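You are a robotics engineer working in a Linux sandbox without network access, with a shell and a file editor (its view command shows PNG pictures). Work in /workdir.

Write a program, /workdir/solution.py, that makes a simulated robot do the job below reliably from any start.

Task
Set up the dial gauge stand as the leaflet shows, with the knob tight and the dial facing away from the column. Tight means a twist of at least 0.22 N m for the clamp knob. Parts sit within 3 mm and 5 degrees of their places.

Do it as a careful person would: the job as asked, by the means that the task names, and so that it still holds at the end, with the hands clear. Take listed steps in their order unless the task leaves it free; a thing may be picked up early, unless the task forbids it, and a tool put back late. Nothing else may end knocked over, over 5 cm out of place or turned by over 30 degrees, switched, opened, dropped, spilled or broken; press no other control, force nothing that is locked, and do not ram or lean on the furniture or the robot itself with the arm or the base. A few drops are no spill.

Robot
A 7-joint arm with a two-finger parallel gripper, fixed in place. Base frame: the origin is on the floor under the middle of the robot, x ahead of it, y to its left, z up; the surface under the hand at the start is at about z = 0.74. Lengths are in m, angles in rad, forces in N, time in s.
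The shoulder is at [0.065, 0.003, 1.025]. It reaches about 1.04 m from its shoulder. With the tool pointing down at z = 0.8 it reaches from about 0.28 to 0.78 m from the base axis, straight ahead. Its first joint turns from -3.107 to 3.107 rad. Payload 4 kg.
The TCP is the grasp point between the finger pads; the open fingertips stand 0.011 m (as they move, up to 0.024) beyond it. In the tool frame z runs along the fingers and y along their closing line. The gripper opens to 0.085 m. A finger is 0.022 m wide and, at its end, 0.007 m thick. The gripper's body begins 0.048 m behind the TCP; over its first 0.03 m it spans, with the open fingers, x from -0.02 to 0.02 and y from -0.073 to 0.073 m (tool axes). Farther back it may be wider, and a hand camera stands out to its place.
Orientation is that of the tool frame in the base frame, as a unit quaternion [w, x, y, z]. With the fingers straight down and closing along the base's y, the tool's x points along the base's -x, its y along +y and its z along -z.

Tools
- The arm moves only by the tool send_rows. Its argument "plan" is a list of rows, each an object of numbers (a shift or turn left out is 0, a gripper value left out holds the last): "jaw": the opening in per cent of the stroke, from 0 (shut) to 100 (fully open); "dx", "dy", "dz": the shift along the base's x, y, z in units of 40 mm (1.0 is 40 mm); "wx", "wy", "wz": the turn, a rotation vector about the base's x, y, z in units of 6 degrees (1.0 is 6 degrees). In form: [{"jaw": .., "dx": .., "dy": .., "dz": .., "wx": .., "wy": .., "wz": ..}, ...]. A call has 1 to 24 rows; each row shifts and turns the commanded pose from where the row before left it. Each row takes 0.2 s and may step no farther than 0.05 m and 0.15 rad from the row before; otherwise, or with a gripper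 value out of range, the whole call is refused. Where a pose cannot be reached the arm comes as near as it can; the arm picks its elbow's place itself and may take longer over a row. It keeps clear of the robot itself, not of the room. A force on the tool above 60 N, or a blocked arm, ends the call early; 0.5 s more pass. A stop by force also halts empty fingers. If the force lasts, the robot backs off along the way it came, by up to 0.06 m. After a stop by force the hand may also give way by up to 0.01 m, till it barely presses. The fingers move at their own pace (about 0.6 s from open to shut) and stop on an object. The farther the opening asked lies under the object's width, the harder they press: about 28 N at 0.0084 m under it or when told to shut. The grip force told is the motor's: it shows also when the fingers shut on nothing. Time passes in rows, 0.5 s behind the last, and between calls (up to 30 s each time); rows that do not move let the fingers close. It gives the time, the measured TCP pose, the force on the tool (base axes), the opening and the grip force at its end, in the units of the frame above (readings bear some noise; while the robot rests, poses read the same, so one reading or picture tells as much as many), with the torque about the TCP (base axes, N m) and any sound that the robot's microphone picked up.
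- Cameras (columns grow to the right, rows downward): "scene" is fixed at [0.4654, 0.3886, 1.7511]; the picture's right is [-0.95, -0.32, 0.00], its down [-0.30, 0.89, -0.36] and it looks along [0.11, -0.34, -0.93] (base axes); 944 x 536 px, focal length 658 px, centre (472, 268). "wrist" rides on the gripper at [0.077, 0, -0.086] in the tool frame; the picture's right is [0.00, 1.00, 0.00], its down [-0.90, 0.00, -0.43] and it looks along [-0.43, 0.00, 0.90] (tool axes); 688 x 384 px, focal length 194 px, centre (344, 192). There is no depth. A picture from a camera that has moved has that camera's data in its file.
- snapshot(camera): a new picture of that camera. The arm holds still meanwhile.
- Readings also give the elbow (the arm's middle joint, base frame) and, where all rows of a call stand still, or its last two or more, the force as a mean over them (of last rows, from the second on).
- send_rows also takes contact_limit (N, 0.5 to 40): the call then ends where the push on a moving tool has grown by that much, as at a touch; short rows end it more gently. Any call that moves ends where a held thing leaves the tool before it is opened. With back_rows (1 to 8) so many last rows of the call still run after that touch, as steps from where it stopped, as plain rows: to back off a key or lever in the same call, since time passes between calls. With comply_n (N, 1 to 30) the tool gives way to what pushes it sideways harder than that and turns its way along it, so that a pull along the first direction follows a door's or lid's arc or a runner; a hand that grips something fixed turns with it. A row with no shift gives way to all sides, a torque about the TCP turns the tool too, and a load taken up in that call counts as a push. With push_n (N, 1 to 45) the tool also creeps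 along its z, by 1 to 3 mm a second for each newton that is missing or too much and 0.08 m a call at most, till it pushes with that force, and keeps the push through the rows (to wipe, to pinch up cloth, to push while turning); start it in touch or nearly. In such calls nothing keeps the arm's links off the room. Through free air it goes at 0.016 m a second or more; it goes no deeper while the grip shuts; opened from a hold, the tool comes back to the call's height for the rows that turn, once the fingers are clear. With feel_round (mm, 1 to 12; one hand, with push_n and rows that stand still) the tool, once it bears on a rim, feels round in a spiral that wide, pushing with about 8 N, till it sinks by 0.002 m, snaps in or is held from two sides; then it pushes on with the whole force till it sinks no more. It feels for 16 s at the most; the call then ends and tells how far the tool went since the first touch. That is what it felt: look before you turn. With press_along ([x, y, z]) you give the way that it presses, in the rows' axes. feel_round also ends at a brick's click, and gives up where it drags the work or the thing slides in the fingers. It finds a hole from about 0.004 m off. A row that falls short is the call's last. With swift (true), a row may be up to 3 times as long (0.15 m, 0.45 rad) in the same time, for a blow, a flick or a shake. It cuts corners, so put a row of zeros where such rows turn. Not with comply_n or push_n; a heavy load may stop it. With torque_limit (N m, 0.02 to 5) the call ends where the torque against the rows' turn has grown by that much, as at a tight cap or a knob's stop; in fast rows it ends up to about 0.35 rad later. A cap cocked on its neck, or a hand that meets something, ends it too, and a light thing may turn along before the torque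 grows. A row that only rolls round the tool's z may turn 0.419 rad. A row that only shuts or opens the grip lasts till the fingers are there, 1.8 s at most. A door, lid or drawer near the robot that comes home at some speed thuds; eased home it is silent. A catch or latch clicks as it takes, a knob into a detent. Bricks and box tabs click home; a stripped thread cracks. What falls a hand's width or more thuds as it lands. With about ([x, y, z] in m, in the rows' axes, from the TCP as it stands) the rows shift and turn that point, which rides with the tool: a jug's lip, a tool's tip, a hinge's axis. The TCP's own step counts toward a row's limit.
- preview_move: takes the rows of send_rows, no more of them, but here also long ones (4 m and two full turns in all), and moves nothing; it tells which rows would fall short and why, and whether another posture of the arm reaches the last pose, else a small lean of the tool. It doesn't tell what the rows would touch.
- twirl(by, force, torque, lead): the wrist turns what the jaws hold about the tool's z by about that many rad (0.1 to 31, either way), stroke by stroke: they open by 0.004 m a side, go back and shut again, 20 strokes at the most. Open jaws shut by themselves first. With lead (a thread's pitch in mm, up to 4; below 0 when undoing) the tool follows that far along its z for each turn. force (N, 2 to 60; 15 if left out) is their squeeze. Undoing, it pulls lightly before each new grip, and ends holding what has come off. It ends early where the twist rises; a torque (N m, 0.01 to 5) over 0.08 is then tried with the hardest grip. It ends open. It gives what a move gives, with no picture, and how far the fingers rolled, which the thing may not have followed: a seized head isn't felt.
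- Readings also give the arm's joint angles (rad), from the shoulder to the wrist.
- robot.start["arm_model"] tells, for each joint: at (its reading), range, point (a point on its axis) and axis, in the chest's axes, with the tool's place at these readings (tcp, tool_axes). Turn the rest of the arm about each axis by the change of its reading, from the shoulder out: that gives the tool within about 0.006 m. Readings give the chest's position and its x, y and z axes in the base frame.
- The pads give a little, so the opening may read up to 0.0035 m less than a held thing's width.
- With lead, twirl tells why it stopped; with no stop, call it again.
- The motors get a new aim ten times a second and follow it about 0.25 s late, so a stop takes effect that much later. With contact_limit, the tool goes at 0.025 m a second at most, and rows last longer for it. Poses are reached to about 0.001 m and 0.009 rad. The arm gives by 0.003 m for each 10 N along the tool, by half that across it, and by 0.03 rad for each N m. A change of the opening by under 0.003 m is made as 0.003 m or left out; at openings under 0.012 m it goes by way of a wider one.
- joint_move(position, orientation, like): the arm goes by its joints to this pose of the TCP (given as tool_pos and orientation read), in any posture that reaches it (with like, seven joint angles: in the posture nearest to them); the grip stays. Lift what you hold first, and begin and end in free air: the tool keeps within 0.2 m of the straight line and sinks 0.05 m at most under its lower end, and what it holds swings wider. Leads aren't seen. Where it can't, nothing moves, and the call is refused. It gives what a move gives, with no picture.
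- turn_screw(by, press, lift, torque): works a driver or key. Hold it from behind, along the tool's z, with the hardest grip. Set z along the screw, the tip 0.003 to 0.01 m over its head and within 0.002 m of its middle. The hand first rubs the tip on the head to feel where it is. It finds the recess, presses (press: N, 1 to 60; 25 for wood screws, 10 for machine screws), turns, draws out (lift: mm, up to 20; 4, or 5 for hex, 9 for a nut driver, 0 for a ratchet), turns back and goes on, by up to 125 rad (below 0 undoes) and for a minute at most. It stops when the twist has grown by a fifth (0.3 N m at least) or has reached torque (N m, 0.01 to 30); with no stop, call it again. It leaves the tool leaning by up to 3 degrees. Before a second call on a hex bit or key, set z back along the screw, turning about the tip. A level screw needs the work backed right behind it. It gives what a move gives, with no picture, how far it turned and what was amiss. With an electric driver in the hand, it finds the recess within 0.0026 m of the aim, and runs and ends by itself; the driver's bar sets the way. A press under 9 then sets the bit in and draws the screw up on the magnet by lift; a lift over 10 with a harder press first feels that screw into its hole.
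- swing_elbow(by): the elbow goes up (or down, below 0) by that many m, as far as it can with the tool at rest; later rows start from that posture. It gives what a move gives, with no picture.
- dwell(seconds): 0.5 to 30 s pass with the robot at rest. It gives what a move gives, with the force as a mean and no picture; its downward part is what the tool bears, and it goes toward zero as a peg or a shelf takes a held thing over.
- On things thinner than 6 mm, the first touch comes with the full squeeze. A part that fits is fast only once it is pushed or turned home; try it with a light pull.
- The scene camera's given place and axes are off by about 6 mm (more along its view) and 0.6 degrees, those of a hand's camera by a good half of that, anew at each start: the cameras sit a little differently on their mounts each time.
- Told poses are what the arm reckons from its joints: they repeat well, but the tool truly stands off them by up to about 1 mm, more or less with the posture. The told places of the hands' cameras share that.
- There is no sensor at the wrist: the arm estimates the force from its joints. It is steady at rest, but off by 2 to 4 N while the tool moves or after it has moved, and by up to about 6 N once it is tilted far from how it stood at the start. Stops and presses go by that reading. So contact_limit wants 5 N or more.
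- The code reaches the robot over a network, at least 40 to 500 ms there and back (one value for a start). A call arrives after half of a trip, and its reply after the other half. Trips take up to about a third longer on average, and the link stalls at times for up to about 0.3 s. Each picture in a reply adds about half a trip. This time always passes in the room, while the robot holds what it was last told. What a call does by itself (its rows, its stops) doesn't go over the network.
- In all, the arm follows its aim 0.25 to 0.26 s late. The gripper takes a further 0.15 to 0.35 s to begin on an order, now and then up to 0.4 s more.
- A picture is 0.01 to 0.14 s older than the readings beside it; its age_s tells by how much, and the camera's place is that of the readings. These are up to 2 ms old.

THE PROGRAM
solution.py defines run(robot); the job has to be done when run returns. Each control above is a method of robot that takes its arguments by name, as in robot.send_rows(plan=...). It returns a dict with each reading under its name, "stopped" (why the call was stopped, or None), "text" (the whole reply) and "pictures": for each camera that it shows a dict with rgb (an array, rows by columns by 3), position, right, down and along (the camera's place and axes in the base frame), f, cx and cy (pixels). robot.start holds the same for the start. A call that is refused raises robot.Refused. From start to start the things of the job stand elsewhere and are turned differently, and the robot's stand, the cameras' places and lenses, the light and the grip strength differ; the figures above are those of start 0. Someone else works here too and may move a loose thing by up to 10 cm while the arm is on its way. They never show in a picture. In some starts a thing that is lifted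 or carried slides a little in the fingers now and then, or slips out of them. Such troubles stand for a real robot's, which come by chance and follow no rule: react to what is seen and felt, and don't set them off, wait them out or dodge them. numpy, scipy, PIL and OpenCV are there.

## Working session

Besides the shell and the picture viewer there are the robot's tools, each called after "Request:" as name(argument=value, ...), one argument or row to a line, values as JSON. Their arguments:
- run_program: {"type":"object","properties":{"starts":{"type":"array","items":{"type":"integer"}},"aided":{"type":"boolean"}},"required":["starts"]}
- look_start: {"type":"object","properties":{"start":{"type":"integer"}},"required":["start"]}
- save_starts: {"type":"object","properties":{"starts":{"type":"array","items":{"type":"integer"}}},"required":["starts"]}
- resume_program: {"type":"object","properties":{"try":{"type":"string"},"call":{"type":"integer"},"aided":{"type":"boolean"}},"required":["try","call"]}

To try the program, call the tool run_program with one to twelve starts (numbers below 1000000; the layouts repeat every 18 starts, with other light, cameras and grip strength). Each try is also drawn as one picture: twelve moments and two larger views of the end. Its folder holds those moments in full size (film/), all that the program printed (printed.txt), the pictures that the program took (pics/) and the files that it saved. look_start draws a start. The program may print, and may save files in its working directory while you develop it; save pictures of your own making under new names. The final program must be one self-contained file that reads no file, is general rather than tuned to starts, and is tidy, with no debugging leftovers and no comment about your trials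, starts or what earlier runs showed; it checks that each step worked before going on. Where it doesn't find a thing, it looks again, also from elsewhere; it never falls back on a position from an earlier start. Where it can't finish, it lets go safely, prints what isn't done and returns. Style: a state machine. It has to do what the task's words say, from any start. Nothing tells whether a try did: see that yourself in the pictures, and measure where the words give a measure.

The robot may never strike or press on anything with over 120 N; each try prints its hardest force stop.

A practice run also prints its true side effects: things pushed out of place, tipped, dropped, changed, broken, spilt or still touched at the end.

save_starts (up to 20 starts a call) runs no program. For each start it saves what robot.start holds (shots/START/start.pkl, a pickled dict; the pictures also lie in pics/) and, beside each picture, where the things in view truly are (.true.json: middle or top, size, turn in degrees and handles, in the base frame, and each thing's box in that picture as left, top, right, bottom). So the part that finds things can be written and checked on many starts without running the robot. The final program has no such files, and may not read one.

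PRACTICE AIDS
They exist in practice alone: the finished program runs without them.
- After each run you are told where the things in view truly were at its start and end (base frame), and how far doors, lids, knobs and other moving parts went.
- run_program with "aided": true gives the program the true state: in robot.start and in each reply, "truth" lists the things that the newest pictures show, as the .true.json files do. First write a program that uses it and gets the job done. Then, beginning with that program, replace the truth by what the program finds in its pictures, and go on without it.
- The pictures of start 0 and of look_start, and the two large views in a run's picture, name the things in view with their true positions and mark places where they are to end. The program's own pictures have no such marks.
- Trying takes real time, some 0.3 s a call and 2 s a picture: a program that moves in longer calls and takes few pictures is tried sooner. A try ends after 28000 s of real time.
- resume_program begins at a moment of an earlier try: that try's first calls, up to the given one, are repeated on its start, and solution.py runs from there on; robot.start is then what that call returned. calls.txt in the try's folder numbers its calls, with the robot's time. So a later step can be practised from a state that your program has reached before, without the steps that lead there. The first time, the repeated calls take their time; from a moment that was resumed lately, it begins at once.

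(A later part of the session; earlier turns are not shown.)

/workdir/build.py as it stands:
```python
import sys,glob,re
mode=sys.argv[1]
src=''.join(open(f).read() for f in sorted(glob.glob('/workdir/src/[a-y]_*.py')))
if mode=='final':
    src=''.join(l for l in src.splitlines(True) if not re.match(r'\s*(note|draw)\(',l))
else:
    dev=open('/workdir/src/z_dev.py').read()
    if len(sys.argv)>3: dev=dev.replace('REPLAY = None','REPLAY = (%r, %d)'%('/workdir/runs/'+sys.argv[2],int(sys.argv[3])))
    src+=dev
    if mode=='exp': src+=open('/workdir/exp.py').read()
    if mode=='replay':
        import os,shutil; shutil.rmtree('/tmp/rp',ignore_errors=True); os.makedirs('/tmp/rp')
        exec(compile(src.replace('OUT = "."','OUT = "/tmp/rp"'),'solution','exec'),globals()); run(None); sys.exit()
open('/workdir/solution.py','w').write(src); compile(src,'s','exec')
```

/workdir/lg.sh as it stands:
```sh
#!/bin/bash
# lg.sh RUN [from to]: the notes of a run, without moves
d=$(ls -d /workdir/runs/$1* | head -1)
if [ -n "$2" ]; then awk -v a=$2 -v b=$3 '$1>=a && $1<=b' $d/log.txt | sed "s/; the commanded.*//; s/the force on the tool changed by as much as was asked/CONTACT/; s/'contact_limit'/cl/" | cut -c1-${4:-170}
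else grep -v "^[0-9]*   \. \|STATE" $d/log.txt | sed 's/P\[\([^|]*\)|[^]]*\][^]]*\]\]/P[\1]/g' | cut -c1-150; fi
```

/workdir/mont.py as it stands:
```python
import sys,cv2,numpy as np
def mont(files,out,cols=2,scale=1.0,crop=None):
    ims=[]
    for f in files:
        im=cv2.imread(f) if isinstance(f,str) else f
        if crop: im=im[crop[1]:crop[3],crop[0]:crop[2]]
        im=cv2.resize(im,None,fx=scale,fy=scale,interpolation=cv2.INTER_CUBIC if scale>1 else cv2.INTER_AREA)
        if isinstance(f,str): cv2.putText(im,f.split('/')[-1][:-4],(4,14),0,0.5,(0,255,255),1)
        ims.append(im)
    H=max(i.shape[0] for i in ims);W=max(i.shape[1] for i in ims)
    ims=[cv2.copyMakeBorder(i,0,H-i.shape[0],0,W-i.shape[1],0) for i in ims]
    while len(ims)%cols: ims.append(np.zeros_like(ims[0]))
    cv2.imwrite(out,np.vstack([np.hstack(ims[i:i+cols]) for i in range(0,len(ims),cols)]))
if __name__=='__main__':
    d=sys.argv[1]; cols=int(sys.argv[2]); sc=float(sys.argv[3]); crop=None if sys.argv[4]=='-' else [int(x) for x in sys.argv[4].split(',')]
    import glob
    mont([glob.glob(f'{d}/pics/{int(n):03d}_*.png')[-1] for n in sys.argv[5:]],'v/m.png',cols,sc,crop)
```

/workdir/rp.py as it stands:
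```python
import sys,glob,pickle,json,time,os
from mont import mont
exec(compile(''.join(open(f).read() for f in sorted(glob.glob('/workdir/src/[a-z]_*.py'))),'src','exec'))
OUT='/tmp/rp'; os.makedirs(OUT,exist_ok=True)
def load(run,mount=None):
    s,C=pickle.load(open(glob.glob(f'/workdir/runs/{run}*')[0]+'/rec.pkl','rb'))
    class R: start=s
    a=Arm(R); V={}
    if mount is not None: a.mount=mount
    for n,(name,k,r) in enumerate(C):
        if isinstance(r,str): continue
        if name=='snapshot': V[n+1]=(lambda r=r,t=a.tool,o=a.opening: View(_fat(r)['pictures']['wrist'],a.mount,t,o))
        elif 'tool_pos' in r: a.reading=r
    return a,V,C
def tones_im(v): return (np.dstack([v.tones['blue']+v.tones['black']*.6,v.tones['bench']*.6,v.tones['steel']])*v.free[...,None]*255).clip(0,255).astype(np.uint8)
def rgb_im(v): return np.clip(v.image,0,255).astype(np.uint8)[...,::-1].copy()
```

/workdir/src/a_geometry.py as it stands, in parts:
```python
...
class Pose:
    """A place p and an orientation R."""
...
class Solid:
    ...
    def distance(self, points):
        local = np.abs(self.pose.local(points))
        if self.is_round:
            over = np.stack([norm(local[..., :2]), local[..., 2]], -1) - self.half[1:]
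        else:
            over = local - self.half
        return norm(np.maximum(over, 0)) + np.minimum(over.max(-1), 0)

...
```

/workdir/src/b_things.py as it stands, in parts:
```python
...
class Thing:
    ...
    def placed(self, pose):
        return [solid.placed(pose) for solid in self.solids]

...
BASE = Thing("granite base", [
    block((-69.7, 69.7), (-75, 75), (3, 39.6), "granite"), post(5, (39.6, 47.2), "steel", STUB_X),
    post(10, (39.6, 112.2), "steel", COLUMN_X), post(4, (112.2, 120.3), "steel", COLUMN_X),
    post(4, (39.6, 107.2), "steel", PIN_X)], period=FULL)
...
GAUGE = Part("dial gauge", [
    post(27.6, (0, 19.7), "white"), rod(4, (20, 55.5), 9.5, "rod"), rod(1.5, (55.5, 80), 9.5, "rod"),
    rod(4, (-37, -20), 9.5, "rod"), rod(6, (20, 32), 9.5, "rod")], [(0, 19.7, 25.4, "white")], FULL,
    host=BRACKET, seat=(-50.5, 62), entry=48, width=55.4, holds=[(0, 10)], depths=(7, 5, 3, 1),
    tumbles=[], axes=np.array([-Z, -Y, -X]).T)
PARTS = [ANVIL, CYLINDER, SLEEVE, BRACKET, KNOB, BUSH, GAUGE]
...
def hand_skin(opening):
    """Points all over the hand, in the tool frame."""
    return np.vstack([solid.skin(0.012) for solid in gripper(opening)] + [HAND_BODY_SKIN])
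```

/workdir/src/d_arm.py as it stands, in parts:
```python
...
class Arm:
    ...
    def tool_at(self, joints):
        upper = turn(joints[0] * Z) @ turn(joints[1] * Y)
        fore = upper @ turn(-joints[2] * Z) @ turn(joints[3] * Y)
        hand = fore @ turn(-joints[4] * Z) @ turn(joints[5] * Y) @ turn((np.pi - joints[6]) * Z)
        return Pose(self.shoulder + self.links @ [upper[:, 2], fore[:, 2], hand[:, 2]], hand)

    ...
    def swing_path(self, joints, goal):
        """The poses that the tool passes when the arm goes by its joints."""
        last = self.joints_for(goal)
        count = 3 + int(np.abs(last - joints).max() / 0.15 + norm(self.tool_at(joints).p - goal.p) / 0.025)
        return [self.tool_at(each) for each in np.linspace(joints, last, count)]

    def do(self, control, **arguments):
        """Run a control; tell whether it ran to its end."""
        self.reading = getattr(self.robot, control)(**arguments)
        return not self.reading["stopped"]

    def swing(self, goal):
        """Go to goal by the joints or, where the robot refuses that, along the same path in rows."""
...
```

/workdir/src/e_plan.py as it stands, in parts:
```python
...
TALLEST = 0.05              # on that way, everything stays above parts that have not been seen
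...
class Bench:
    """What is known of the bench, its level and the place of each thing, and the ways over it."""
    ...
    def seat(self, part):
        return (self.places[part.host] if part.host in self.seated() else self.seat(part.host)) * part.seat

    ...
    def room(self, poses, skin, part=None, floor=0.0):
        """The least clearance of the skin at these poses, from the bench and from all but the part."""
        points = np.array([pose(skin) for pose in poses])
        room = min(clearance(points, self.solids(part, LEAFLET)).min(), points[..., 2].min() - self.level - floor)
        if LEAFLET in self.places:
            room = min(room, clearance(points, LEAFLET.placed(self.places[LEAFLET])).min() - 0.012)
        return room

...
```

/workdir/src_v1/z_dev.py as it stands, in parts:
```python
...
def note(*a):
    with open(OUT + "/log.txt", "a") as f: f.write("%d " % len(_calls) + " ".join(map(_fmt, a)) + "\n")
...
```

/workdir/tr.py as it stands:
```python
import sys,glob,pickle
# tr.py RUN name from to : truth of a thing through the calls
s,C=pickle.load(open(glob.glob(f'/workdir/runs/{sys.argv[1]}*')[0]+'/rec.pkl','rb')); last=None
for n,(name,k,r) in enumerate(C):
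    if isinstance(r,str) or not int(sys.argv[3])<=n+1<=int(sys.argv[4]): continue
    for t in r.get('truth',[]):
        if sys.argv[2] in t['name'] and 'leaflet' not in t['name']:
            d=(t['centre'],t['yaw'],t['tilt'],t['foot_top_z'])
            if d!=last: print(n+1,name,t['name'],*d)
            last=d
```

View /workdir/v/m.png

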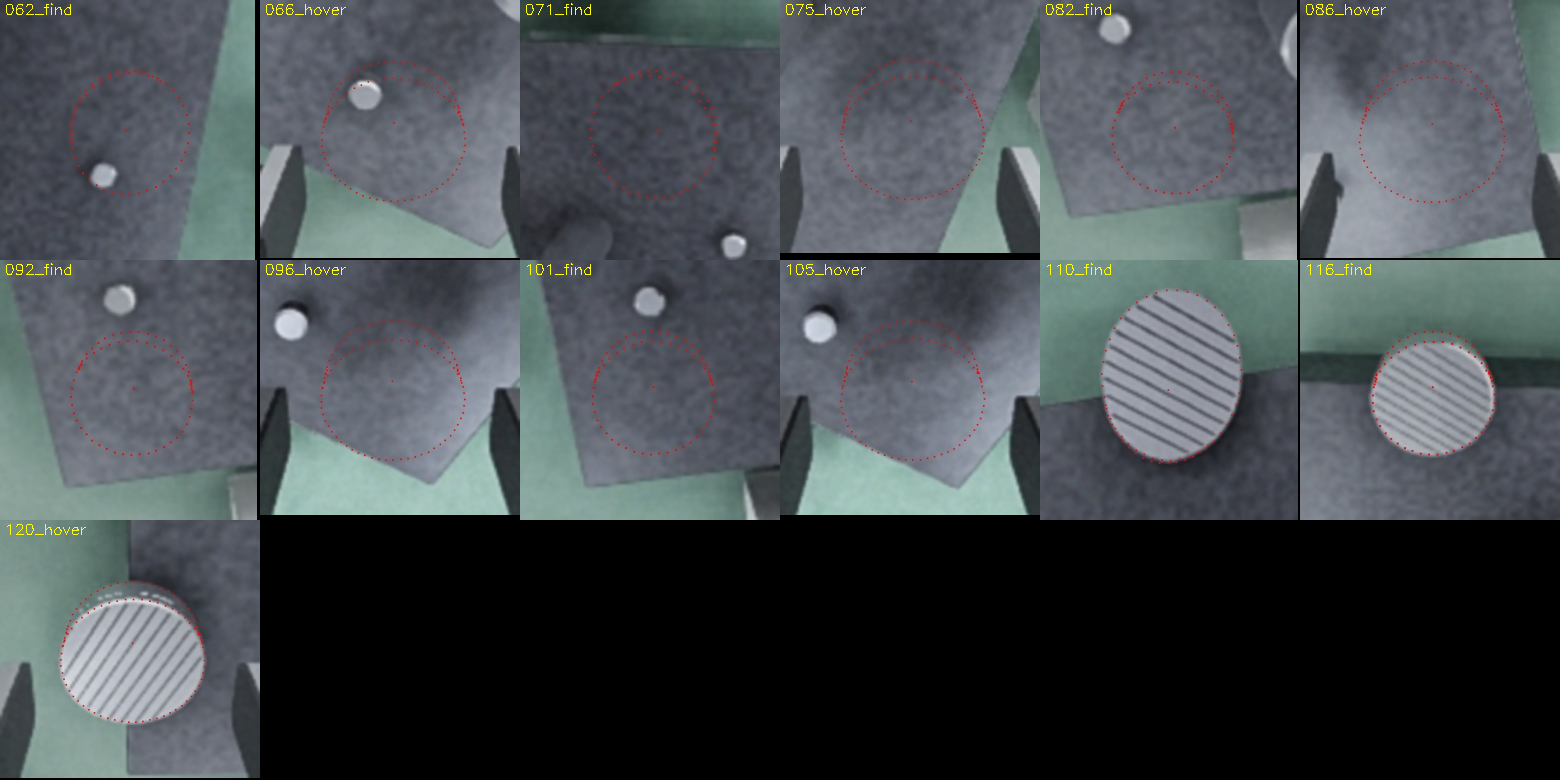

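```bash
cd /workdir && ./lg.sh 016*21 | grep -n "sleeve\|SETBACK\|hover\|plan" | head -60; python tr.py 016*21 sleeve 1 400; grep -l feel_round runs/*/log.txt
```

```text
8:27 find height sleeve 0.9208 P[0.6358 0.0222 0.7398] [0.9208]
11:27 plan fit 0.02724 P[0.5408 0.3046 0.7648] P[0.6533 0.1401 0.8048]
12:31 hover 0.7494 0.7851 [-0.71 -0.33  0.  ] 0
21:45 plan fit 0.03252 P[0.6752 0.2828 0.7678] P[0.6534 0.1401 0.8218]
22:50 hover 0.7539 0.05951 [0.03 0.05 0.  ] 0
31:64 plan fit 0.02496 P[0.6358 0.0222 0.7878] P[0.7133 0.1402 0.8278]
32:69 hover 0.2189 4.393 [-4.31 -0.84  0.  ] 0
33:74 on seat height sleeve 0.2257 [0.   0.   0.48] [0. 0. 0.]
34:74 find height sleeve 0.949 P[0.5850 0.0275 0.7398] [0.949 0.2947 0 0.2363 0.2218 0.2249 0.2257]
35:79 on seat height sleeve 0.1387 [0.   0.   2.88] [0. 0. 0.]
36:79 find height sleeve 0.926 P[0.5848 0.0276 0.7398] [0.926 0.3731 0 0.2763 0.265 0 0.1387]
37:79 plan fit 0.02637 P[0.5848 0.0276 0.7878] P[0.7133 0.1402 0.8278]
38:83 hover 0.8816 0.2586 [0.07 0.25 0.  ] 0
40:90 SETBACK the arm was stopped on its way
41:98 on seat height sleeve 0.2185 [0.   0.   8.13] [0. 0. 0.]
42:98 find height sleeve 0.4407 P[0.7269 0.1913 0.7954] [0.2537 0.254 0 0 0.4407 0 0.2185]
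43:104 on seat height sleeve 0.2812 [ 0.    0.   21.18] [0. 0. 0.]
44:104 find height sleeve 0.4868 P[0.7222 0.1552 0.7794] [0 0.4868 0 0.482 0.2812]
45:104 SETBACK there is no way to take it
46:109 on seat height sleeve 0.312 [ 0.    0.   21.92] [0. 0. 0.]
47:109 find height sleeve 0.4846 P[0.6923 0.1114 0.7954] [0.1512 0.4337 0 0 0.4846 0 0.312]
48:114 on seat height sleeve 0.2489 [0.   0.   0.76] [0. 0. 0.]
49:114 find height sleeve 0.4235 P[0.6637 0.1480 0.7794] [0.3265 0.4235 0 0 0.4004 0 0.2489]
50:119 on seat height sleeve 0.2646 [0.   0.   1.34] [0. 0. 0.]
51:119 find height sleeve 0.7534 P[0.6643 0.0857 0.7794] [0.1572 0.7534 0 0 0.3374 0 0.2646]
52:124 on seat height sleeve 0.2235 [0.   0.   9.54] [0. 0. 0.]
53:124 find height sleeve 0.6865 P[0.6644 0.0859 0.7794] [0.2941 0.6865 0 0 0.3371 0.3522 0.2235]
54:124 plan fit 0.03318 P[0.6644 0.0859 0.8274] P[0.7133 0.1402 0.8278]
55:128 hover 0.8818 0.1718 [-0.03 -0.17  0.  ] 0
63:144 on seat height sleeve 0.9552 [ 0.    0.   -0.98] [0. 0. 0.]
64:144 plan fit 2.126 P[0.6391 0.4050 0.7668] P[0.7213 0.1402 0.8588]
65:149 hover 0.8423 0.6021 [0.54 0.17 0.  ] 0.05688
75:165 plan park 0.662 P[0.7909 -0.0220 0.7757] P[0.5000 -0.2573 0.7757]
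76:170 hover 0.7011 0.7988 [-0.3   0.74  0.  ] 0
78:181 plan fit 0.02228 P[0.5000 -0.2600 0.7698] P[0.7133 0.1403 0.8838]
79:186 hover 0.8222 0.2479 [ 0.25 -0.03  0.  ] 0
92:204 plan fit 0.03528 P[0.7201 -0.0798 0.8285] P[0.6534 0.1406 0.8805]
93:209 hover 0.8824 0.5468 [0.08 0.54 0.  ] 0
104:224 plan fit 1.588 P[0.5295 -0.1033 0.7631] P[0.6396 0.1404 0.8938]
105:229 hover 0.7192 0.7443 [-0.27  0.6   0.  ] -0.07542
115:252 on seat height sleeve 0.9444 [0.   0.   1.49] [0. 0. 0.]
1 send_rows height sleeve [0.635, 0.022, 0.766] 23.0 0 [0.74, 0.792]
68 send_rows height sleeve [0.584, 0.028, 0.766] 33.0 0 [0.74, 0.792]
88 send_rows height sleeve [0.585, 0.028, 0.791] 33.0 0 [0.765, 0.817]
89 send_rows height sleeve [0.584, 0.028, 0.861] 33.0 0 [0.835, 0.887]
90 joint_move height sleeve [0.664, 0.086, 0.806] 29.0 1 [0.78, 0.832]
91 send_rows height sleeve [0.664, 0.086, 0.806] 29.0 0 [0.78, 0.832]
133 send_rows height sleeve [0.664, 0.086, 0.831] 29.0 0 [0.805, 0.857]
134 send_rows height sleeve [0.663, 0.085, 0.851] 29.0 0 [0.825, 0.877]
135 joint_move height sleeve [0.674, 0.133, 0.895] 14.0 0 [0.869, 0.921]
136 send_rows height sleeve [0.714, 0.14, 0.895] 14.0 0 [0.869, 0.921]
138 send_rows height sleeve [0.713, 0.14, 0.886] 14.0 0 [0.859, 0.912]
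139 send_rows height sleeve [0.713, 0.14, 0.857] 14.0 0 [0.831, 0.883]
140 send_rows height sleeve [0.713, 0.14, 0.828] 14.0 0 [0.802, 0.854]
141 send_rows height sleeve [0.713, 0.14, 0.806] 14.0 0 [0.78, 0.832]
runs/013_start10/log.txt
runs/013_start2/log.txt
runs/016_start18/log.txt
runs/016_start25/log.txt
runs/016_start27/log.txt
```

```bash
cd /workdir && ./lg.sh 016*26 165 200 230; python tr.py 016*26 dial 165 400
```

```text
165   . send_rows 3x[ 0.6  0.2 19.8]  [0.6535 0.0396 0.8971] F [0.8 -0.6 1.1] w 0.0339 0 t 514.9 
165 STATE CHECK flanged bush
166 stand 0.6566 [0.71 0.17 0.  ] 0.06878
166 bracket 0.7533 [-0.   -0.12  0.  ] -0.03012
166 on seat flanged bush 0.88 [ 0.    0.   -1.23] [0. 0. 0.]
166 STATE CHOOSE flanged bush
166 STATE APPROACH dial gauge
166 plan fit 2.469 P[0.7418 -0.1244 0.7654|x [-0.63  0.76 -0.13] z [ 0.08 -0.1  -0.99]] P[0.6376 0.0392 0.8960|x [0.13 0.5  0.86] z [ 0.99 -0.07 -0.11]]
167   . send_rows 1x[0 0 0]  [0.6535 0.0396 0.8967] F [0.7 -0.4 0.9] w 0.0681 0.1 t 517.9 
168   . send_rows 2x[ 0.  0. 40.]  [0.6532 0.0397 0.937] F [1.8 0.6 0.1] w 0.0681 0.2 t 520 
169   . joint_move   [0.7394 -0.1219 0.831] F [0.6 0.2 1.3] w 0.0681 0 t 527.9 
170   . send_rows 2x[  0.   0. -40.] {cl: 10} [0.7398 -0.1215 0.7905] F [0.5 -1 2.4] w 0.0681 0 t 530.3 
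171 hover 0.6997 1.246 [ 0.71 -0.29  0.  ] 0.3768
171 STATE GRASP dial gauge
172   . send_rows 1x[ 0.7 -0.3  0. ]  [0.7405 -0.1225 0.7912] F [0.5 -0.3 1.7] w 0.0681 0.1 t 531.7 
173   . send_rows 9x[  2.2  -2.6 -25.8] {cl: 8} [0.742 -0.1244 0.7644] F [0.2 -1.3 1.3] w 0.0681 0.1 t 534.3 
174   . send_rows 1x[0 0 0]  [0.742 -0.1247 0.7657] F [0.2 -0.8 1.4] w 0.0555 34.1 t 536.2 
175 grasped 0.7114 0.0555 [-0.69  0.65  0.35] [0.08 0.05 0.11]
176   . send_rows 4x[ 0.  0. 25.]  [0.742 -0.1248 0.7899] F [0.8 -1.7 -0.5] w 0.0555 33.1 t 538.1 
176 STATE CARRY dial gauge
177   . send_rows 3x[ 0.  0. 70.]  [0.7425 -0.1244 0.86] F [-0.2 -0.9 -1.9] w 0.0555 33.6 t 540.7 
178   . joint_move   [0.6375 0.0403 1.1] F [0.8 -2.4 -0.5] w 0.0552 33 t 550.2 
179   . send_rows 6x[   0.    0. -140.] {cl: 10} [0.6368 0.0403 0.9603] F [1.3 -1.5 -0.8] w 0.0552 33.5 t 556.5 
179 STATE ALIGN dial gauge
180 held 0.743 0.2926 [ 6.4  -2.29 -2.32] [-0.   -0.13  0.07]
180 stand 0.818 [0.37 3.57 0.  ] 0.9265
180 align [ 6.26 -3.57 61.73] [ 0.   -0.13 -0.3 ]
181   . send_rows 4x[-6.3  3.4 -6.7] {cl: 8} [0.6311 0.0437 0.9532] F [1 -2.1 -1.3] w 0.0552 33.1 t 559.1 
182 held 0.7321 0.7285 [-0.06  0.1  -0.04] [-0.   -0.08  0.05]
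182 stand 0.7656 [0.32 2.14 0.  ] 0.8069
182 align [-0.13 -0.73 55.  ] [-0.    0.   -0.32]
183   . send_rows 1x[0.1 0.5 0. ] {cl: 8} [0.6312 0.0442 0.9532] F [1.5 -2.6 -1.4] w 0.0552 32.4 t 561 
183 STATE SEAT dial gauge
184   . send_rows 24x[  0.    0.  -28.7] {cl: 7} [0.6313 0.0443 0.9252] F [2.9 -0.8 0] w 0.0552 33.2 t 566.6 
185   . send_rows 24x[  0.    0.  -28.7] {cl: 7} [0.6318 0.0454 0.8979] F [3.2 -1 4.7] w 0.0552 33.4 t 572.2 
186   . send_rows 1x[ 0.   0.  -1.2] {cl: 7} [0.6317 0.0454 0.8979] F [2.5 -1.1 6.4] w 0.0552 33.1 t 573.1 
186 seating -0.5725 [ 2.5 -1.1  6.4] [-0.32 0.67 0.33]
186 seated -0.5725 [ 2.5 -1.1  6.4]
186 STATE RELEASE dial gauge
187   . send_rows 1x[0 0 0]  [0.6317 0.0452 0.8978] F [1.9 -2.9 1.2] w 0.0675 0 t 575.3 
188   . send_rows 3x[-19.    2.2   4.9]  [0.612 0.0464 0.8998] F [2.4 -1.3 0.5] w 0.0675 0 t 576.7 
188 STATE CHECK dial gauge
189 on seat dial gauge 0.5129 [ 0.   0.  -0.2] [0. 0. 0.]
189 STATE CHOOSE dial gauge
189 STATE FINISH None
190   . send_rows 1x[0 0 0]  [0.6121 0.0463 0.8997] F [2.5 -1.2 0.4] w 0.0852 0 t 578.5 
191   . send_rows 8x[  0.   0. 200.]  [0.6118 0.0461 1.1] F [-0.1 -2.6 0.5] w 0.0852 0.1 t 582 
192   . joint_move   [0.5861 -0.0219 0.9236] F [2.6 -1.8 -0.4] w 0.0852 0 t 588.1 
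194   . joint_move   [0.5795 0.0908 0.9231] F [0.3 -0.9 1.2] w 0.0852 0.1 t 598 
195 on seat grooved anvil 0.6167 [ 0.    0.   -3.35] [0. 0. 0.]
195 on seat setting cylinder 0.5806 [-11.99   0.2    0.  ] [0. 0. 0.]
195 on seat height sleeve 0.7778 [0. 0. 0.] [0. 0. 0.]
195 on seat gauge bracket 0.5829 [ 0.   0.  -3.3] [0.   1.99 0.2 ]
195 on seat clamp knob 0.5883 [0.   0.   1.05] [0. 0. 0.]
195 on seat flanged bush 0.5172 [0.   0.   0.38] [0. 0. 0.]
195 on seat dial gauge 0.5181 [ 0.    0.   -1.76] [0. 0. 0.]
195 cpu 43.3
165 send_rows dial gauge [0.746, -0.146, 0.75] 10.0 90 [0.74, 0.76]
176 send_rows dial gauge [0.746, -0.146, 0.774] 10.0 90 [0.764, 0.785]
177 send_rows dial gauge [0.747, -0.145, 0.845] 10.0 90 [0.834, 0.855]
178 joint_move dial gauge [0.658, 0.036, 1.075] -90.0 2 [1.015, 1.134]
179 send_rows dial gauge [0.657, 0.035, 0.935] -90.0 2 [0.876, 0.995]
181 send_rows dial gauge [0.651, 0.039, 0.928] -90.0 2 [0.868, 0.987]
182 snapshot dial gauge [0.652, 0.039, 0.928] -90.0 2 [0.868, 0.987]
184 send_rows dial gauge [0.652, 0.04, 0.9] -90.0 2 [0.841, 0.96]
185 send_rows dial gauge [0.653, 0.041, 0.873] -89.0 2 [0.813, 0.932]
187 send_rows dial gauge [0.653, 0.04, 0.873] -89.0 0 [0.814, 0.931]
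194 joint_move dial gauge [0.653, 0.04, 0.873] -101.0 0 [0.814, 0.931]
```

```bash
cd /workdir && python - <<'E'
import pickle,glob,numpy as np
s,C=pickle.load(open(glob.glob('runs/016*26')[0]+'/rec.pkl','rb'))
for n in range(186,len(C)):
    name,k,r=C[n]
    g=[(t['centre'],t['yaw']) for t in r.get('truth',[]) if t['name']=='dial gauge']
    print(n+1,name,list(r.get('pictures',{})),g,np.round(r.get('joint angles',[]),2),r.get('tool_pos'),k.get('like') and np.round(k['like'],2))
print(C[193][2]['text'][:1200])
E
cat runs/016_start26/printed.txt; ls runs/016_start26/film
```

```text
187 send_rows [] [([0.653, 0.04, 0.873], -89.0)] [ 0.23  1.06  0.01  2.39 -0.29 -1.75  0.43] [0.6317, 0.0452, 0.8978] None
188 send_rows [] [([0.653, 0.04, 0.873], -89.0)] [ 0.25  1.07 -0.    2.45 -0.31 -1.82  0.4 ] [0.612, 0.0464, 0.8998] None
189 snapshot ['wrist'] [([0.653, 0.04, 0.873], -89.0)] [] None None
190 send_rows [] [([0.653, 0.04, 0.873], -89.0)] [ 0.25  1.07 -0.    2.45 -0.31 -1.82  0.4 ] [0.6121, 0.0463, 0.8997] None
191 send_rows [] [([0.653, 0.04, 0.873], -89.0)] [ 0.26  0.32  0.01  2.43 -0.34 -1.08  0.64] [0.6118, 0.0461, 1.1] None
192 joint_move [] [([0.653, 0.04, 0.873], -89.0)] [-0.44  0.51  0.    2.14  1.44 -0.73 -0.63] [0.5861, -0.0219, 0.9236] [-0.44  0.51  0.    2.14  1.45 -0.72 -0.65]
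193 snapshot ['wrist'] [([0.653, 0.04, 0.873], -89.0)] [] None None
194 joint_move [] [([0.653, 0.04, 0.873], -101.0)] [ 0.58  0.52  0.    2.13 -1.47 -0.73  0.65] [0.5795, 0.0908, 0.9231] [ 0.57  0.51  0.    2.13 -1.48 -0.73  0.66]
195 snapshot ['wrist'] [([0.653, 0.04, 0.873], -101.0)] [] None None
clock: 598.0
tool_pos: [0.5795, 0.0908, 0.9231]
orientation: [0.096, 0.878, -0.196, 0.426]
force: [0.3, -0.9, 1.2]
moment: [-0.14, 0.51, -0.13]
width: 0.0852
finger_force: 0.1
joint angles: [0.578, 0.515, 0.005, 2.129, -1.468, -0.733, 0.649]
elbow: [0.237, 0.1092, 1.3911]
chest position: [-0.0001, 0.0001, 1.0248]
chest axes: [[1.0, 0.0, 0.0], [0.0, 1.0, 0.0], [0.0, 0.0, 1.0]]
The stand is set up.
00_0s.png
01_27s.png
02_58s.png
03_95s.png
04_113s.png
05_146s.png
06_171s.png
07_223s.png
08_269s.png
09_367s.png
10_520s.png
11_599s.png
```

```bash
cd /workdir && cat > t_sw.py <<'E'
from rp import *
a,V,C=load('016*26')
b=Bench(a); b.places[BASE]=Pose([0.685,0.04,0.74])
for p in PARTS: b.places[p]=b.seat(p)
j0=np.array(C[191][2]['joint angles']); a.reading=C[193][2]; goal=a.tool
skin=hand_skin(0.085)
for t in a.swing_path(j0,goal):
    pts=t(skin); d=np.min([s.distance(pts) for s in GAUGE.placed(b.places[GAUGE])],0)
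    print(t.p.round(3), t.R[:,2].round(2), round(d.min()*1000,1), (skin[d.argmin()]*1000).round(0), round(b.room([t],skin,None,TALLEST)*1000,1))
print(C[191][2]['clock'],C[193][2]['clock'])
E
python t_sw.py
```

```text
[ 0.59 -0.02  0.92] [ 0.67  0.41 -0.62] 66.8 [ 11. -42.  11.] 66.8
[ 0.6  -0.01  0.93] [ 0.71  0.4  -0.58] 49.5 [ 11. -42.  11.] 49.5
[ 0.62 -0.01  0.94] [ 0.74  0.39 -0.55] 38.0 [  0. -42.  11.] 38.0
[0.64 0.   0.96] [ 0.78  0.37 -0.51] 28.4 [-11. -42.  11.] 28.4
[0.65 0.01 0.97] [ 0.81  0.34 -0.48] 23.3 [-11. -42.  11.] 23.3
[0.66 0.01 0.97] [ 0.83  0.32 -0.45] 29.7 [-11. -42.  11.] 29.7
[0.67 0.02 0.98] [ 0.86  0.29 -0.42] 40.8 [-11. -42.  11.] 40.8
[0.68 0.02 0.99] [ 0.88  0.26 -0.4 ] 52.6 [-11. -42.   2.] 52.6
[0.69 0.03 1.  ] [ 0.9   0.22 -0.38] 60.6 [-20. -49. -25.] 60.6
[0.7  0.03 1.  ] [ 0.91  0.19 -0.36] 67.0 [-20. -41. -34.] 70.0
[0.7  0.03 1.01] [ 0.92  0.15 -0.35] 65.4 [-61.  -9. -80.] 186.4
[0.7  0.04 1.01] [ 0.93  0.11 -0.34] 63.6 [-61.  -9. -80.] 188.4
[0.7  0.04 1.01] [ 0.94  0.07 -0.34] 63.0 [-61.  -9. -80.] 189.4
[0.7  0.04 1.01] [ 0.94  0.03 -0.34] 63.3 [-61.  -9. -80.] 189.5
[0.7  0.04 1.01] [ 0.94 -0.01 -0.34] 63.4 [-61.   9. -80.] 188.5
[0.7  0.05 1.01] [ 0.94 -0.05 -0.35] 64.6 [-61.   9. -80.] 186.6
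[0.69 0.05 1.  ] [ 0.93 -0.08 -0.36] 67.3 [-61.   9. -80.] 69.4
[0.69 0.05 1.  ] [ 0.92 -0.12 -0.38] 63.3 [-20.  49. -25.] 63.3
[0.68 0.05 0.99] [ 0.9  -0.16 -0.4 ] 55.3 [-11.  42.   2.] 55.3
[0.67 0.06 0.98] [ 0.89 -0.19 -0.42] 43.8 [-11.  42.  11.] 43.8
[0.66 0.06 0.97] [ 0.86 -0.22 -0.45] 32.4 [-11.  42.  11.] 32.4
[0.65 0.07 0.97] [ 0.84 -0.25 -0.48] 25.4 [-11.  42.  11.] 25.4
[0.63 0.07 0.96] [ 0.81 -0.28 -0.51] 28.4 [-11.  42.  11.] 28.4
[0.62 0.08 0.94] [ 0.78 -0.3  -0.55] 37.7 [ 0. 42. 11.] 37.7
[0.6  0.08 0.93] [ 0.75 -0.32 -0.58] 49.2 [11. 42. 11.] 49.2
[0.58 0.09 0.92] [ 0.71 -0.34 -0.62] 67.4 [11. 42. 11.] 67.4
588.1 598.0
```

View /workdir/runs/016_start26/film/11_599s.png

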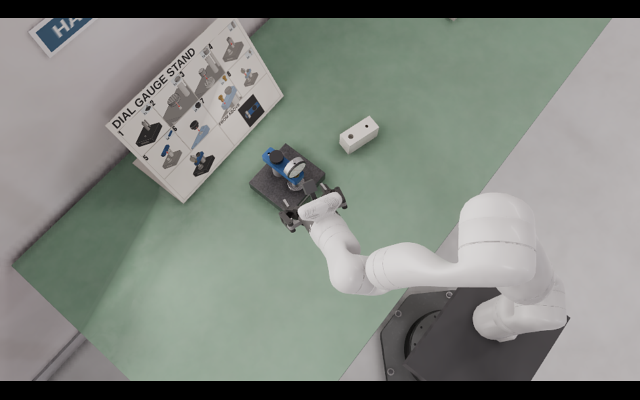

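```bash
cd /workdir && python - <<'E'
import pickle,glob,numpy as np
np.set_printoptions(precision=3,suppress=True,linewidth=200)
for f in sorted(glob.glob('runs/01[3-6]*/rec.pkl')):
    s,C=pickle.load(open(f,'rb')); last=None
    for n,(name,k,r) in enumerate(C):
        if isinstance(r,str) or 'joint angles' not in r: continue
        j=np.array(r['joint angles'])
        if name=='joint_move' and r['stopped']:
            d=np.array(k['like'])-last
            print(f[5:17],n+1,r['stopped'][:30],'d',d,'share',(j-last)/np.where(abs(d)>.03,d,np.nan))
        last=j
E
```

```text
013_start10/ 128 the held thing left the tool;  d [-0.148  0.359 -0.005 -0.966  0.005  0.608 -0.121] share [0.332 0.318   nan 0.317   nan 0.316 0.33 ]
016_start20/ 55 the held thing left the tool;  d [-0.298 -0.118  0.005  0.287 -0.004 -0.169  0.041] share [0.859 0.828   nan 0.809   nan 0.795 0.932]
016_start20/ 266 the held thing left the tool;  d [ 0.328 -0.592  0.019  1.201 -0.525 -1.306 -2.095] share [ 0.006 -0.       nan  0.    -0.    -0.     0.001]
016_start21/ 90 the held thing left the tool;  d [ 0.174  0.343  0.021 -0.88  -0.014  0.539 -0.149] share [0.563 0.562   nan 0.566   nan 0.569 0.537]
016_start26/ 76 the held thing left the tool;  d [-0.179  0.335  0.01  -0.854 -0.006  0.52  -0.073] share [0.174 0.23    nan 0.233   nan 0.235 0.137]
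```

```bash
cd /workdir && cat exp.py | head -30; cat > exp.py <<'E'

def EXP(job):
    arm = job.arm
    j0 = np.array(arm.reading["joint angles"]); j1 = np.array([0.57, 0.51, 0., 2.13, -1.48, -0.73, 0.66])
    for s in np.r_[np.linspace(0, .32, 9)[1:], np.linspace(.68, 1, 9)]:
        g = arm.tool_at(j0 + s * (j1 - j0))
        arm.swing(g)
        note("step", s, g, arm.tool, [(t["centre"], t["yaw"]) for t in arm.reading["truth"] if t["name"] == "dial gauge"], arm.reading["joint angles"])
        if abs(s - .16) < .01 or abs(s - .84) < .01:
            arm.robot.snapshot(camera="scene"); arm.robot.snapshot(camera="wrist")
E
python build.py exp 016_start26 193; tail -5 runs/016_start26/calls.txt | cut -c1-200
```

```text
def _run(robot):
    arm=Arm(robot)
    s,C=pickle.load(open('/workdir/runs/013_start8/rec.pkl','rb'))
    n=max(i for i,c in enumerate(C) if c[0]=='joint_move'); k=C[n][1]; q=np.array(C[n-1][2]['joint angles'])
    g=Pose(k['position'],Rotation.from_quat(np.roll(k['orientation'],-1)).as_matrix()); A=arm.tool_at(q)
    def go(t,p):
        try: arm.swing(p); print(t,'ok',arm.reading['joint angles'],arm.reading['clock']); return True
        except robot.Refused as e: print(t,'refused',arm.joints_for(p))
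    go('A',A); go('g',g)
    for nm,m in (('mid',Pose([.6,0,.97],hand_axes(0,.4))),):
        go(nm,m); go('g',g)
    go('A',A); go('A+',A.shifted([-.05,0,.07])); go('g',g)
    go('A',A); go('g+',g.shifted([0,0,.05])); go('A',A)
    B=Pose(A.p,hand_axes(0,0)); go('B',B); go('g',g)
191 582.0 s send_rows
192 588.1 s joint_move
193 588.3 s snapshot
194 598.0 s joint_move
195 598.3 s snapshot
```

Request:
resume_program(
  try="016_start26",
  call=193,
  aided=true,
)

```text
start 26: the program ran to its end; ended at 645 s after 21 calls; force stops 0; side effects: none; picture: runs/017_start26/film.png
truly, at the start (base frame, m): grooved anvil middle [0.692, 0.215, 0.747], turned 15.0 degrees; setting cylinder middle [0.818, 0.067, 0.75], turned -164.0 degrees; height sleeve middle [0.545, 0.126, 0.766], turned 113.0 degrees; gauge bracket middle [0.444, 0.267, 0.751], turned -73.0 degrees; flanged bush middle [0.626, -0.156, 0.796], turned -105.0 degrees; dial gauge middle [0.746, -0.146, 0.75], turned 10.0 degrees; clamp knob middle [0.554, -0.074, 0.751], turned 91.0 degrees; gauge rest middle [0.618, -0.185, 0.767], turned -105.0 degrees; granite stand base middle [0.685, 0.04, 0.8], turned -90.0 degrees
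truly, at the end (base frame, m): grooved anvil middle [0.653, 0.04, 0.787], turned 0.0 degrees; setting cylinder middle [0.653, 0.04, 0.804], turned -148.0 degrees; height sleeve middle [0.713, 0.04, 0.806], turned 102.0 degrees; gauge bracket middle [0.694, 0.04, 0.843], turned -90.0 degrees; flanged bush middle [0.653, 0.04, 0.848], turned -92.0 degrees; dial gauge middle [0.653, 0.04, 0.873], turned -89.0 degrees; clamp knob middle [0.713, 0.04, 0.865], turned -4.0 degrees; granite stand base middle [0.685, 0.04, 0.8], turned -90.0 degrees; gauge rest middle [0.618, -0.185, 0.767], turned -105.0 degrees; gauge stand leaflet middle [0.961, 0.054, 0.873], turned -89.0 degrees
```

```bash
cd /workdir && grep -a "step" runs/017_start26/log.txt | sed 's/|x[^]]*\][^]]*\]\]/]/g' | cut -c1-200; ls runs/017_start26/pics | tail
```

```text
194 step 0.04 P[0.6040 -0.0144 0.9345] P[0.6041 -0.0141 0.9346] [[[0.653 0.04 0.873] -89]] [-0.415 0.51 -0.014 2.136 1.339 -0.721 -0.592]
195 step 0.08 P[0.6208 -0.0063 0.9455] P[0.6208 -0.0057 0.9458] [[[0.653 0.04 0.873] -89]] [-0.386 0.51 -0.024 2.136 1.225 -0.717 -0.538]
196 step 0.12 P[0.6361 0.0009 0.9560] P[0.6360 0.0010 0.9559] [[[0.653 0.04 0.873] -89]] [-0.349 0.511 -0.028 2.136 1.101 -0.719 -0.48]
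197 step 0.16 P[0.6499 0.0073 0.9660] P[0.6501 0.0077 0.9663] [[[0.653 0.04 0.873] -89]] [-0.305 0.513 -0.026 2.136 0.981 -0.724 -0.422]
200 step 0.2 P[0.6622 0.0129 0.9752] P[0.6620 0.0130 0.9754] [[[0.653 0.04 0.873] -89]] [-0.257 0.506 -0.017 2.136 0.866 -0.716 -0.374]
201 step 0.24 P[0.6730 0.0178 0.9836] P[0.6729 0.0177 0.9835] [[[0.653 0.04 0.873] -89]] [-0.209 0.51 -0.007 2.136 0.75 -0.726 -0.326]
202 step 0.28 P[0.6822 0.0220 0.9910] P[0.6819 0.0223 0.9910] [[[0.653 0.04 0.873] -89]] [-0.185 0.511 -0.026 2.136 0.63 -0.723 -0.267]
203 step 0.32 P[0.6899 0.0256 0.9974] P[0.6901 0.0260 0.9979] [[[0.653 0.04 0.873] -89]] [-0.122 0.51 -0.003 2.138 0.504 -0.728 -0.218]
204 step 0.68 P[0.6881 0.0473 0.9974] P[0.6881 0.0469 0.9972] [[[0.653 0.04 0.873] -89]] [0.272 0.511 0.037 2.136 -0.531 -0.726 0.22]
205 step 0.72 P[0.6799 0.0503 0.9911] P[0.6802 0.0497 0.9915] [[[0.653 0.04 0.873] -89]] [0.302 0.51 0.026 2.135 -0.649 -0.723 0.284]
206 step 0.76 P[0.6701 0.0538 0.9837] P[0.6700 0.0540 0.9838] [[[0.653 0.04 0.873] -89]] [0.354 0.508 0.042 2.136 -0.757 -0.714 0.325]
207 step 0.8 P[0.6588 0.0579 0.9753] P[0.6586 0.0582 0.9753] [[[0.653 0.04 0.873] -89]] [0.382 0.51 0.026 2.138 -0.874 -0.724 0.379]
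208 step 0.84 P[0.6458 0.0625 0.9661] P[0.6462 0.0623 0.9659] [[[0.653 0.04 0.873] -89]] [0.433 0.511 0.038 2.135 -0.997 -0.716 0.431]
211 step 0.88 P[0.6312 0.0679 0.9561] P[0.6314 0.0677 0.9558] [[[0.653 0.04 0.873] -89]] [0.429 0.511 -0.019 2.133 -1.124 -0.738 0.506]
212 step 0.92 P[0.6151 0.0739 0.9455] P[0.6149 0.0743 0.9460] [[[0.653 0.04 0.873] -89]] [0.471 0.51 -0.021 2.133 -1.239 -0.74 0.555]
213 step 0.96 P[0.5974 0.0807 0.9345] P[0.5967 0.0809 0.9340] [[[0.653 0.04 0.873] -89]] [0.527 0.508 0.003 2.136 -1.349 -0.724 0.597]
214 step 1 P[0.5782 0.0882 0.9231] P[0.5782 0.0886 0.9231] [[[0.653 0.04 0.873] -89]] [0.56 0.511 -0.01 2.128 -1.484 -0.735 0.665]
230_wrist.json
230_wrist.png
236_scene.json
236_scene.png
237_wrist.json
237_wrist.png
247_scene.json
247_scene.png
248_wrist.json
248_wrist.png
```

```bash
cd /workdir && cat > exp.py <<'E'

def EXP(job):
    arm = job.arm
    j0 = np.array(arm.reading["joint angles"]); j1 = np.array([0.57, 0.51, 0., 2.13, -1.48, -0.73, 0.66])
    for s in (1/3, 2/3, 1, .5, 0, 1, 0, 1):
        g = arm.tool_at(j0 + s * (j1 - j0))
        arm.swing(g)
        note("step", s, g, arm.tool, [(t["centre"], t["yaw"]) for t in arm.reading["truth"] if t["name"] == "dial gauge"], arm.reading["joint angles"], arm.reading["clock"])
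E
python build.py exp 016_start26 193
```

```text
(no output)
```

Request:
resume_program(
  try="016_start26",
  call=193,
  aided=true,
)

```text
start 26: the program ran to its end; ended at 670 s after 8 calls; force stops 0; side effects: none; picture: runs/018_start26/film.png
truly, at the start (base frame, m): grooved anvil middle [0.692, 0.215, 0.747], turned 15.0 degrees; setting cylinder middle [0.818, 0.067, 0.75], turned -164.0 degrees; height sleeve middle [0.545, 0.126, 0.766], turned 113.0 degrees; gauge bracket middle [0.444, 0.267, 0.751], turned -73.0 degrees; flanged bush middle [0.626, -0.156, 0.796], turned -105.0 degrees; dial gauge middle [0.746, -0.146, 0.75], turned 10.0 degrees; clamp knob middle [0.554, -0.074, 0.751], turned 91.0 degrees; gauge rest middle [0.618, -0.185, 0.767], turned -105.0 degrees; granite stand base middle [0.685, 0.04, 0.8], turned -90.0 degrees
truly, at the end (base frame, m): grooved anvil middle [0.653, 0.04, 0.787], turned 0.0 degrees; setting cylinder middle [0.653, 0.04, 0.804], turned -148.0 degrees; height sleeve middle [0.713, 0.04, 0.806], turned 102.0 degrees; gauge bracket middle [0.694, 0.04, 0.843], turned -90.0 degrees; flanged bush middle [0.653, 0.04, 0.848], turned -92.0 degrees; dial gauge middle [0.653, 0.04, 0.873], turned -89.0 degrees; clamp knob middle [0.713, 0.04, 0.865], turned -4.0 degrees; granite stand base middle [0.685, 0.04, 0.8], turned -90.0 degrees; gauge rest middle [0.618, -0.185, 0.767], turned -105.0 degrees; gauge stand leaflet middle [0.961, 0.054, 0.873], turned -89.0 degrees
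```

```bash
cd /workdir && grep -a "step" runs/018_start26/log.txt | sed 's/|x[^]]*\][^]]*\]\]/]/g' | cut -c1-200
```

```text
194 step 0.3333 P[0.6921 0.0267 0.9992] P[0.6917 0.0265 0.9987] [[[0.653 0.04 0.873] -89]] [-0.105 0.511 0.007 2.142 0.475 -0.74 -0.206] 622.2
195 step 0.6667 P[0.6904 0.0464 0.9993] P[0.6910 0.0466 0.9992] [[[0.653 0.04 0.873] -89]] [0.253 0.513 0.033 2.136 -0.483 -0.73 0.201] 626
196 step 1 P[0.5782 0.0882 0.9231] P[0.5782 0.0885 0.9228] [[[0.653 0.04 0.873] -89]] [0.571 0.51 0.003 2.129 -1.484 -0.726 0.667] 629.7
197 step 0.5 P[0.7050 0.0370 1.0107] P[0.7047 0.0365 1.0105] [[[0.653 0.04 0.873] -89]] [0.044 0.511 -0.017 2.136 -0.014 -0.731 0.017] 634.9
198 step 0 P[0.5858 -0.0233 0.9232] P[0.5858 -0.0233 0.9236] [[[0.653 0.04 0.873] -89]] [-0.443 0.51 0.005 2.143 1.442 -0.733 -0.635] 640
199 step 1 P[0.5782 0.0882 0.9231] P[0.5780 0.0879 0.9230] [[[0.653 0.04 0.873] -89]] [0.571 0.508 0.007 2.133 -1.475 -0.721 0.654] 649.4
200 step 0 P[0.5858 -0.0233 0.9232] P[0.5859 -0.0234 0.9227] [[[0.653 0.04 0.873] -89]] [-0.456 0.51 -0.019 2.145 1.431 -0.714 -0.621] 659.9
201 step 1 P[0.5782 0.0882 0.9231] P[0.5781 0.0881 0.9230] [[[0.653 0.04 0.873] -89]] [0.571 0.508 0.009 2.135 -1.47 -0.719 0.653] 669.4
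```

```bash
cd /workdir && cat > exp.py <<'E'

def EXP(job):
    arm = job.arm
    s, C = pickle.load(open("/workdir/runs/016_start26/rec.pkl", "rb"))
    for n in (193, 191, 193, 191, 193):
        arm.do("joint_move", **C[n][1])
        note("step", n, arm.tool, [(t["centre"], t["yaw"]) for t in arm.reading["truth"] if t["name"] == "dial gauge"], arm.reading["joint angles"], arm.reading["clock"])
E
python build.py exp 016_start26 193; python - <<'E'
import pickle
s, C = pickle.load(open("/workdir/runs/016_start26/rec.pkl", "rb"))
print(C[191][1]); print(C[193][1])
E
```

```text
{'position': [0.5859795121767158, -0.021909683433168355, 0.9234694340146207], 'like': [-0.4391255506835528, 0.5078375532643872, 0.0, 2.1384001451358667, 1.4527665672933845, -0.724681936130432, -0.6467614885484476], 'orientation': [-0.11996311136620687, 0.8655235281893496, 0.24834251807935032, 0.4180955247021987]}
{'position': [0.5793539648170883, 0.09055940795811059, 0.9234694340146207], 'like': [0.5736359822764968, 0.5122956034230273, 0.0, 2.127848568367937, -1.4752997835062032, -0.7320303272015231, 0.6571510467373813], 'orientation': [0.09516813751326256, 0.8786301007333202, -0.19701302043440655, 0.42442672096243483]}
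```

Request:
resume_program(
  try="016_start26",
  call=193,
  aided=true,
)

```text
start 26: the program ran to its end; ended at 666 s after 5 calls; force stops 0; side effects: none; picture: runs/019_start26/film.png
truly, at the start (base frame, m): grooved anvil middle [0.692, 0.215, 0.747], turned 15.0 degrees; setting cylinder middle [0.818, 0.067, 0.75], turned -164.0 degrees; height sleeve middle [0.545, 0.126, 0.766], turned 113.0 degrees; gauge bracket middle [0.444, 0.267, 0.751], turned -73.0 degrees; flanged bush middle [0.626, -0.156, 0.796], turned -105.0 degrees; dial gauge middle [0.746, -0.146, 0.75], turned 10.0 degrees; clamp knob middle [0.554, -0.074, 0.751], turned 91.0 degrees; gauge rest middle [0.618, -0.185, 0.767], turned -105.0 degrees; granite stand base middle [0.685, 0.04, 0.8], turned -90.0 degrees
truly, at the end (base frame, m): grooved anvil middle [0.653, 0.04, 0.787], turned 0.0 degrees; setting cylinder middle [0.653, 0.04, 0.804], turned -148.0 degrees; height sleeve middle [0.713, 0.04, 0.806], turned 102.0 degrees; gauge bracket middle [0.694, 0.04, 0.843], turned -90.0 degrees; flanged bush middle [0.653, 0.04, 0.848], turned -92.0 degrees; dial gauge middle [0.653, 0.04, 0.873], turned -89.0 degrees; clamp knob middle [0.713, 0.04, 0.865], turned -4.0 degrees; granite stand base middle [0.685, 0.04, 0.8], turned -90.0 degrees; gauge rest middle [0.618, -0.185, 0.767], turned -105.0 degrees; gauge stand leaflet middle [0.961, 0.054, 0.873], turned -89.0 degrees
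```

```bash
cd /workdir && grep -a "step" runs/019_start26/log.txt | sed 's/|x[^]]*\][^]]*\]\]/]/g' | cut -c1-200
```

```text
194 step 193 P[0.5794 0.0907 0.9235] [[[0.653 0.04 0.873] -89]] [0.576 0.513 0.007 2.131 -1.464 -0.728 0.653] 627.8
195 step 191 P[0.5859 -0.0221 0.9235] [[[0.653 0.04 0.873] -89]] [-0.438 0.508 0.005 2.135 1.463 -0.73 -0.656] 637.2
196 step 193 P[0.5795 0.0909 0.9231] [[[0.653 0.04 0.873] -89]] [0.576 0.515 0.003 2.129 -1.468 -0.735 0.642] 646.9
197 step 191 P[0.5860 -0.0223 0.9232] [[[0.653 0.04 0.873] -89]] [-0.452 0.51 -0.012 2.138 1.454 -0.719 -0.646] 656.2
198 step 193 P[0.5793 0.0905 0.9233] [[[0.653 0.04 0.873] -89]] [0.585 0.511 0.019 2.129 -1.473 -0.721 0.656] 665.6
```

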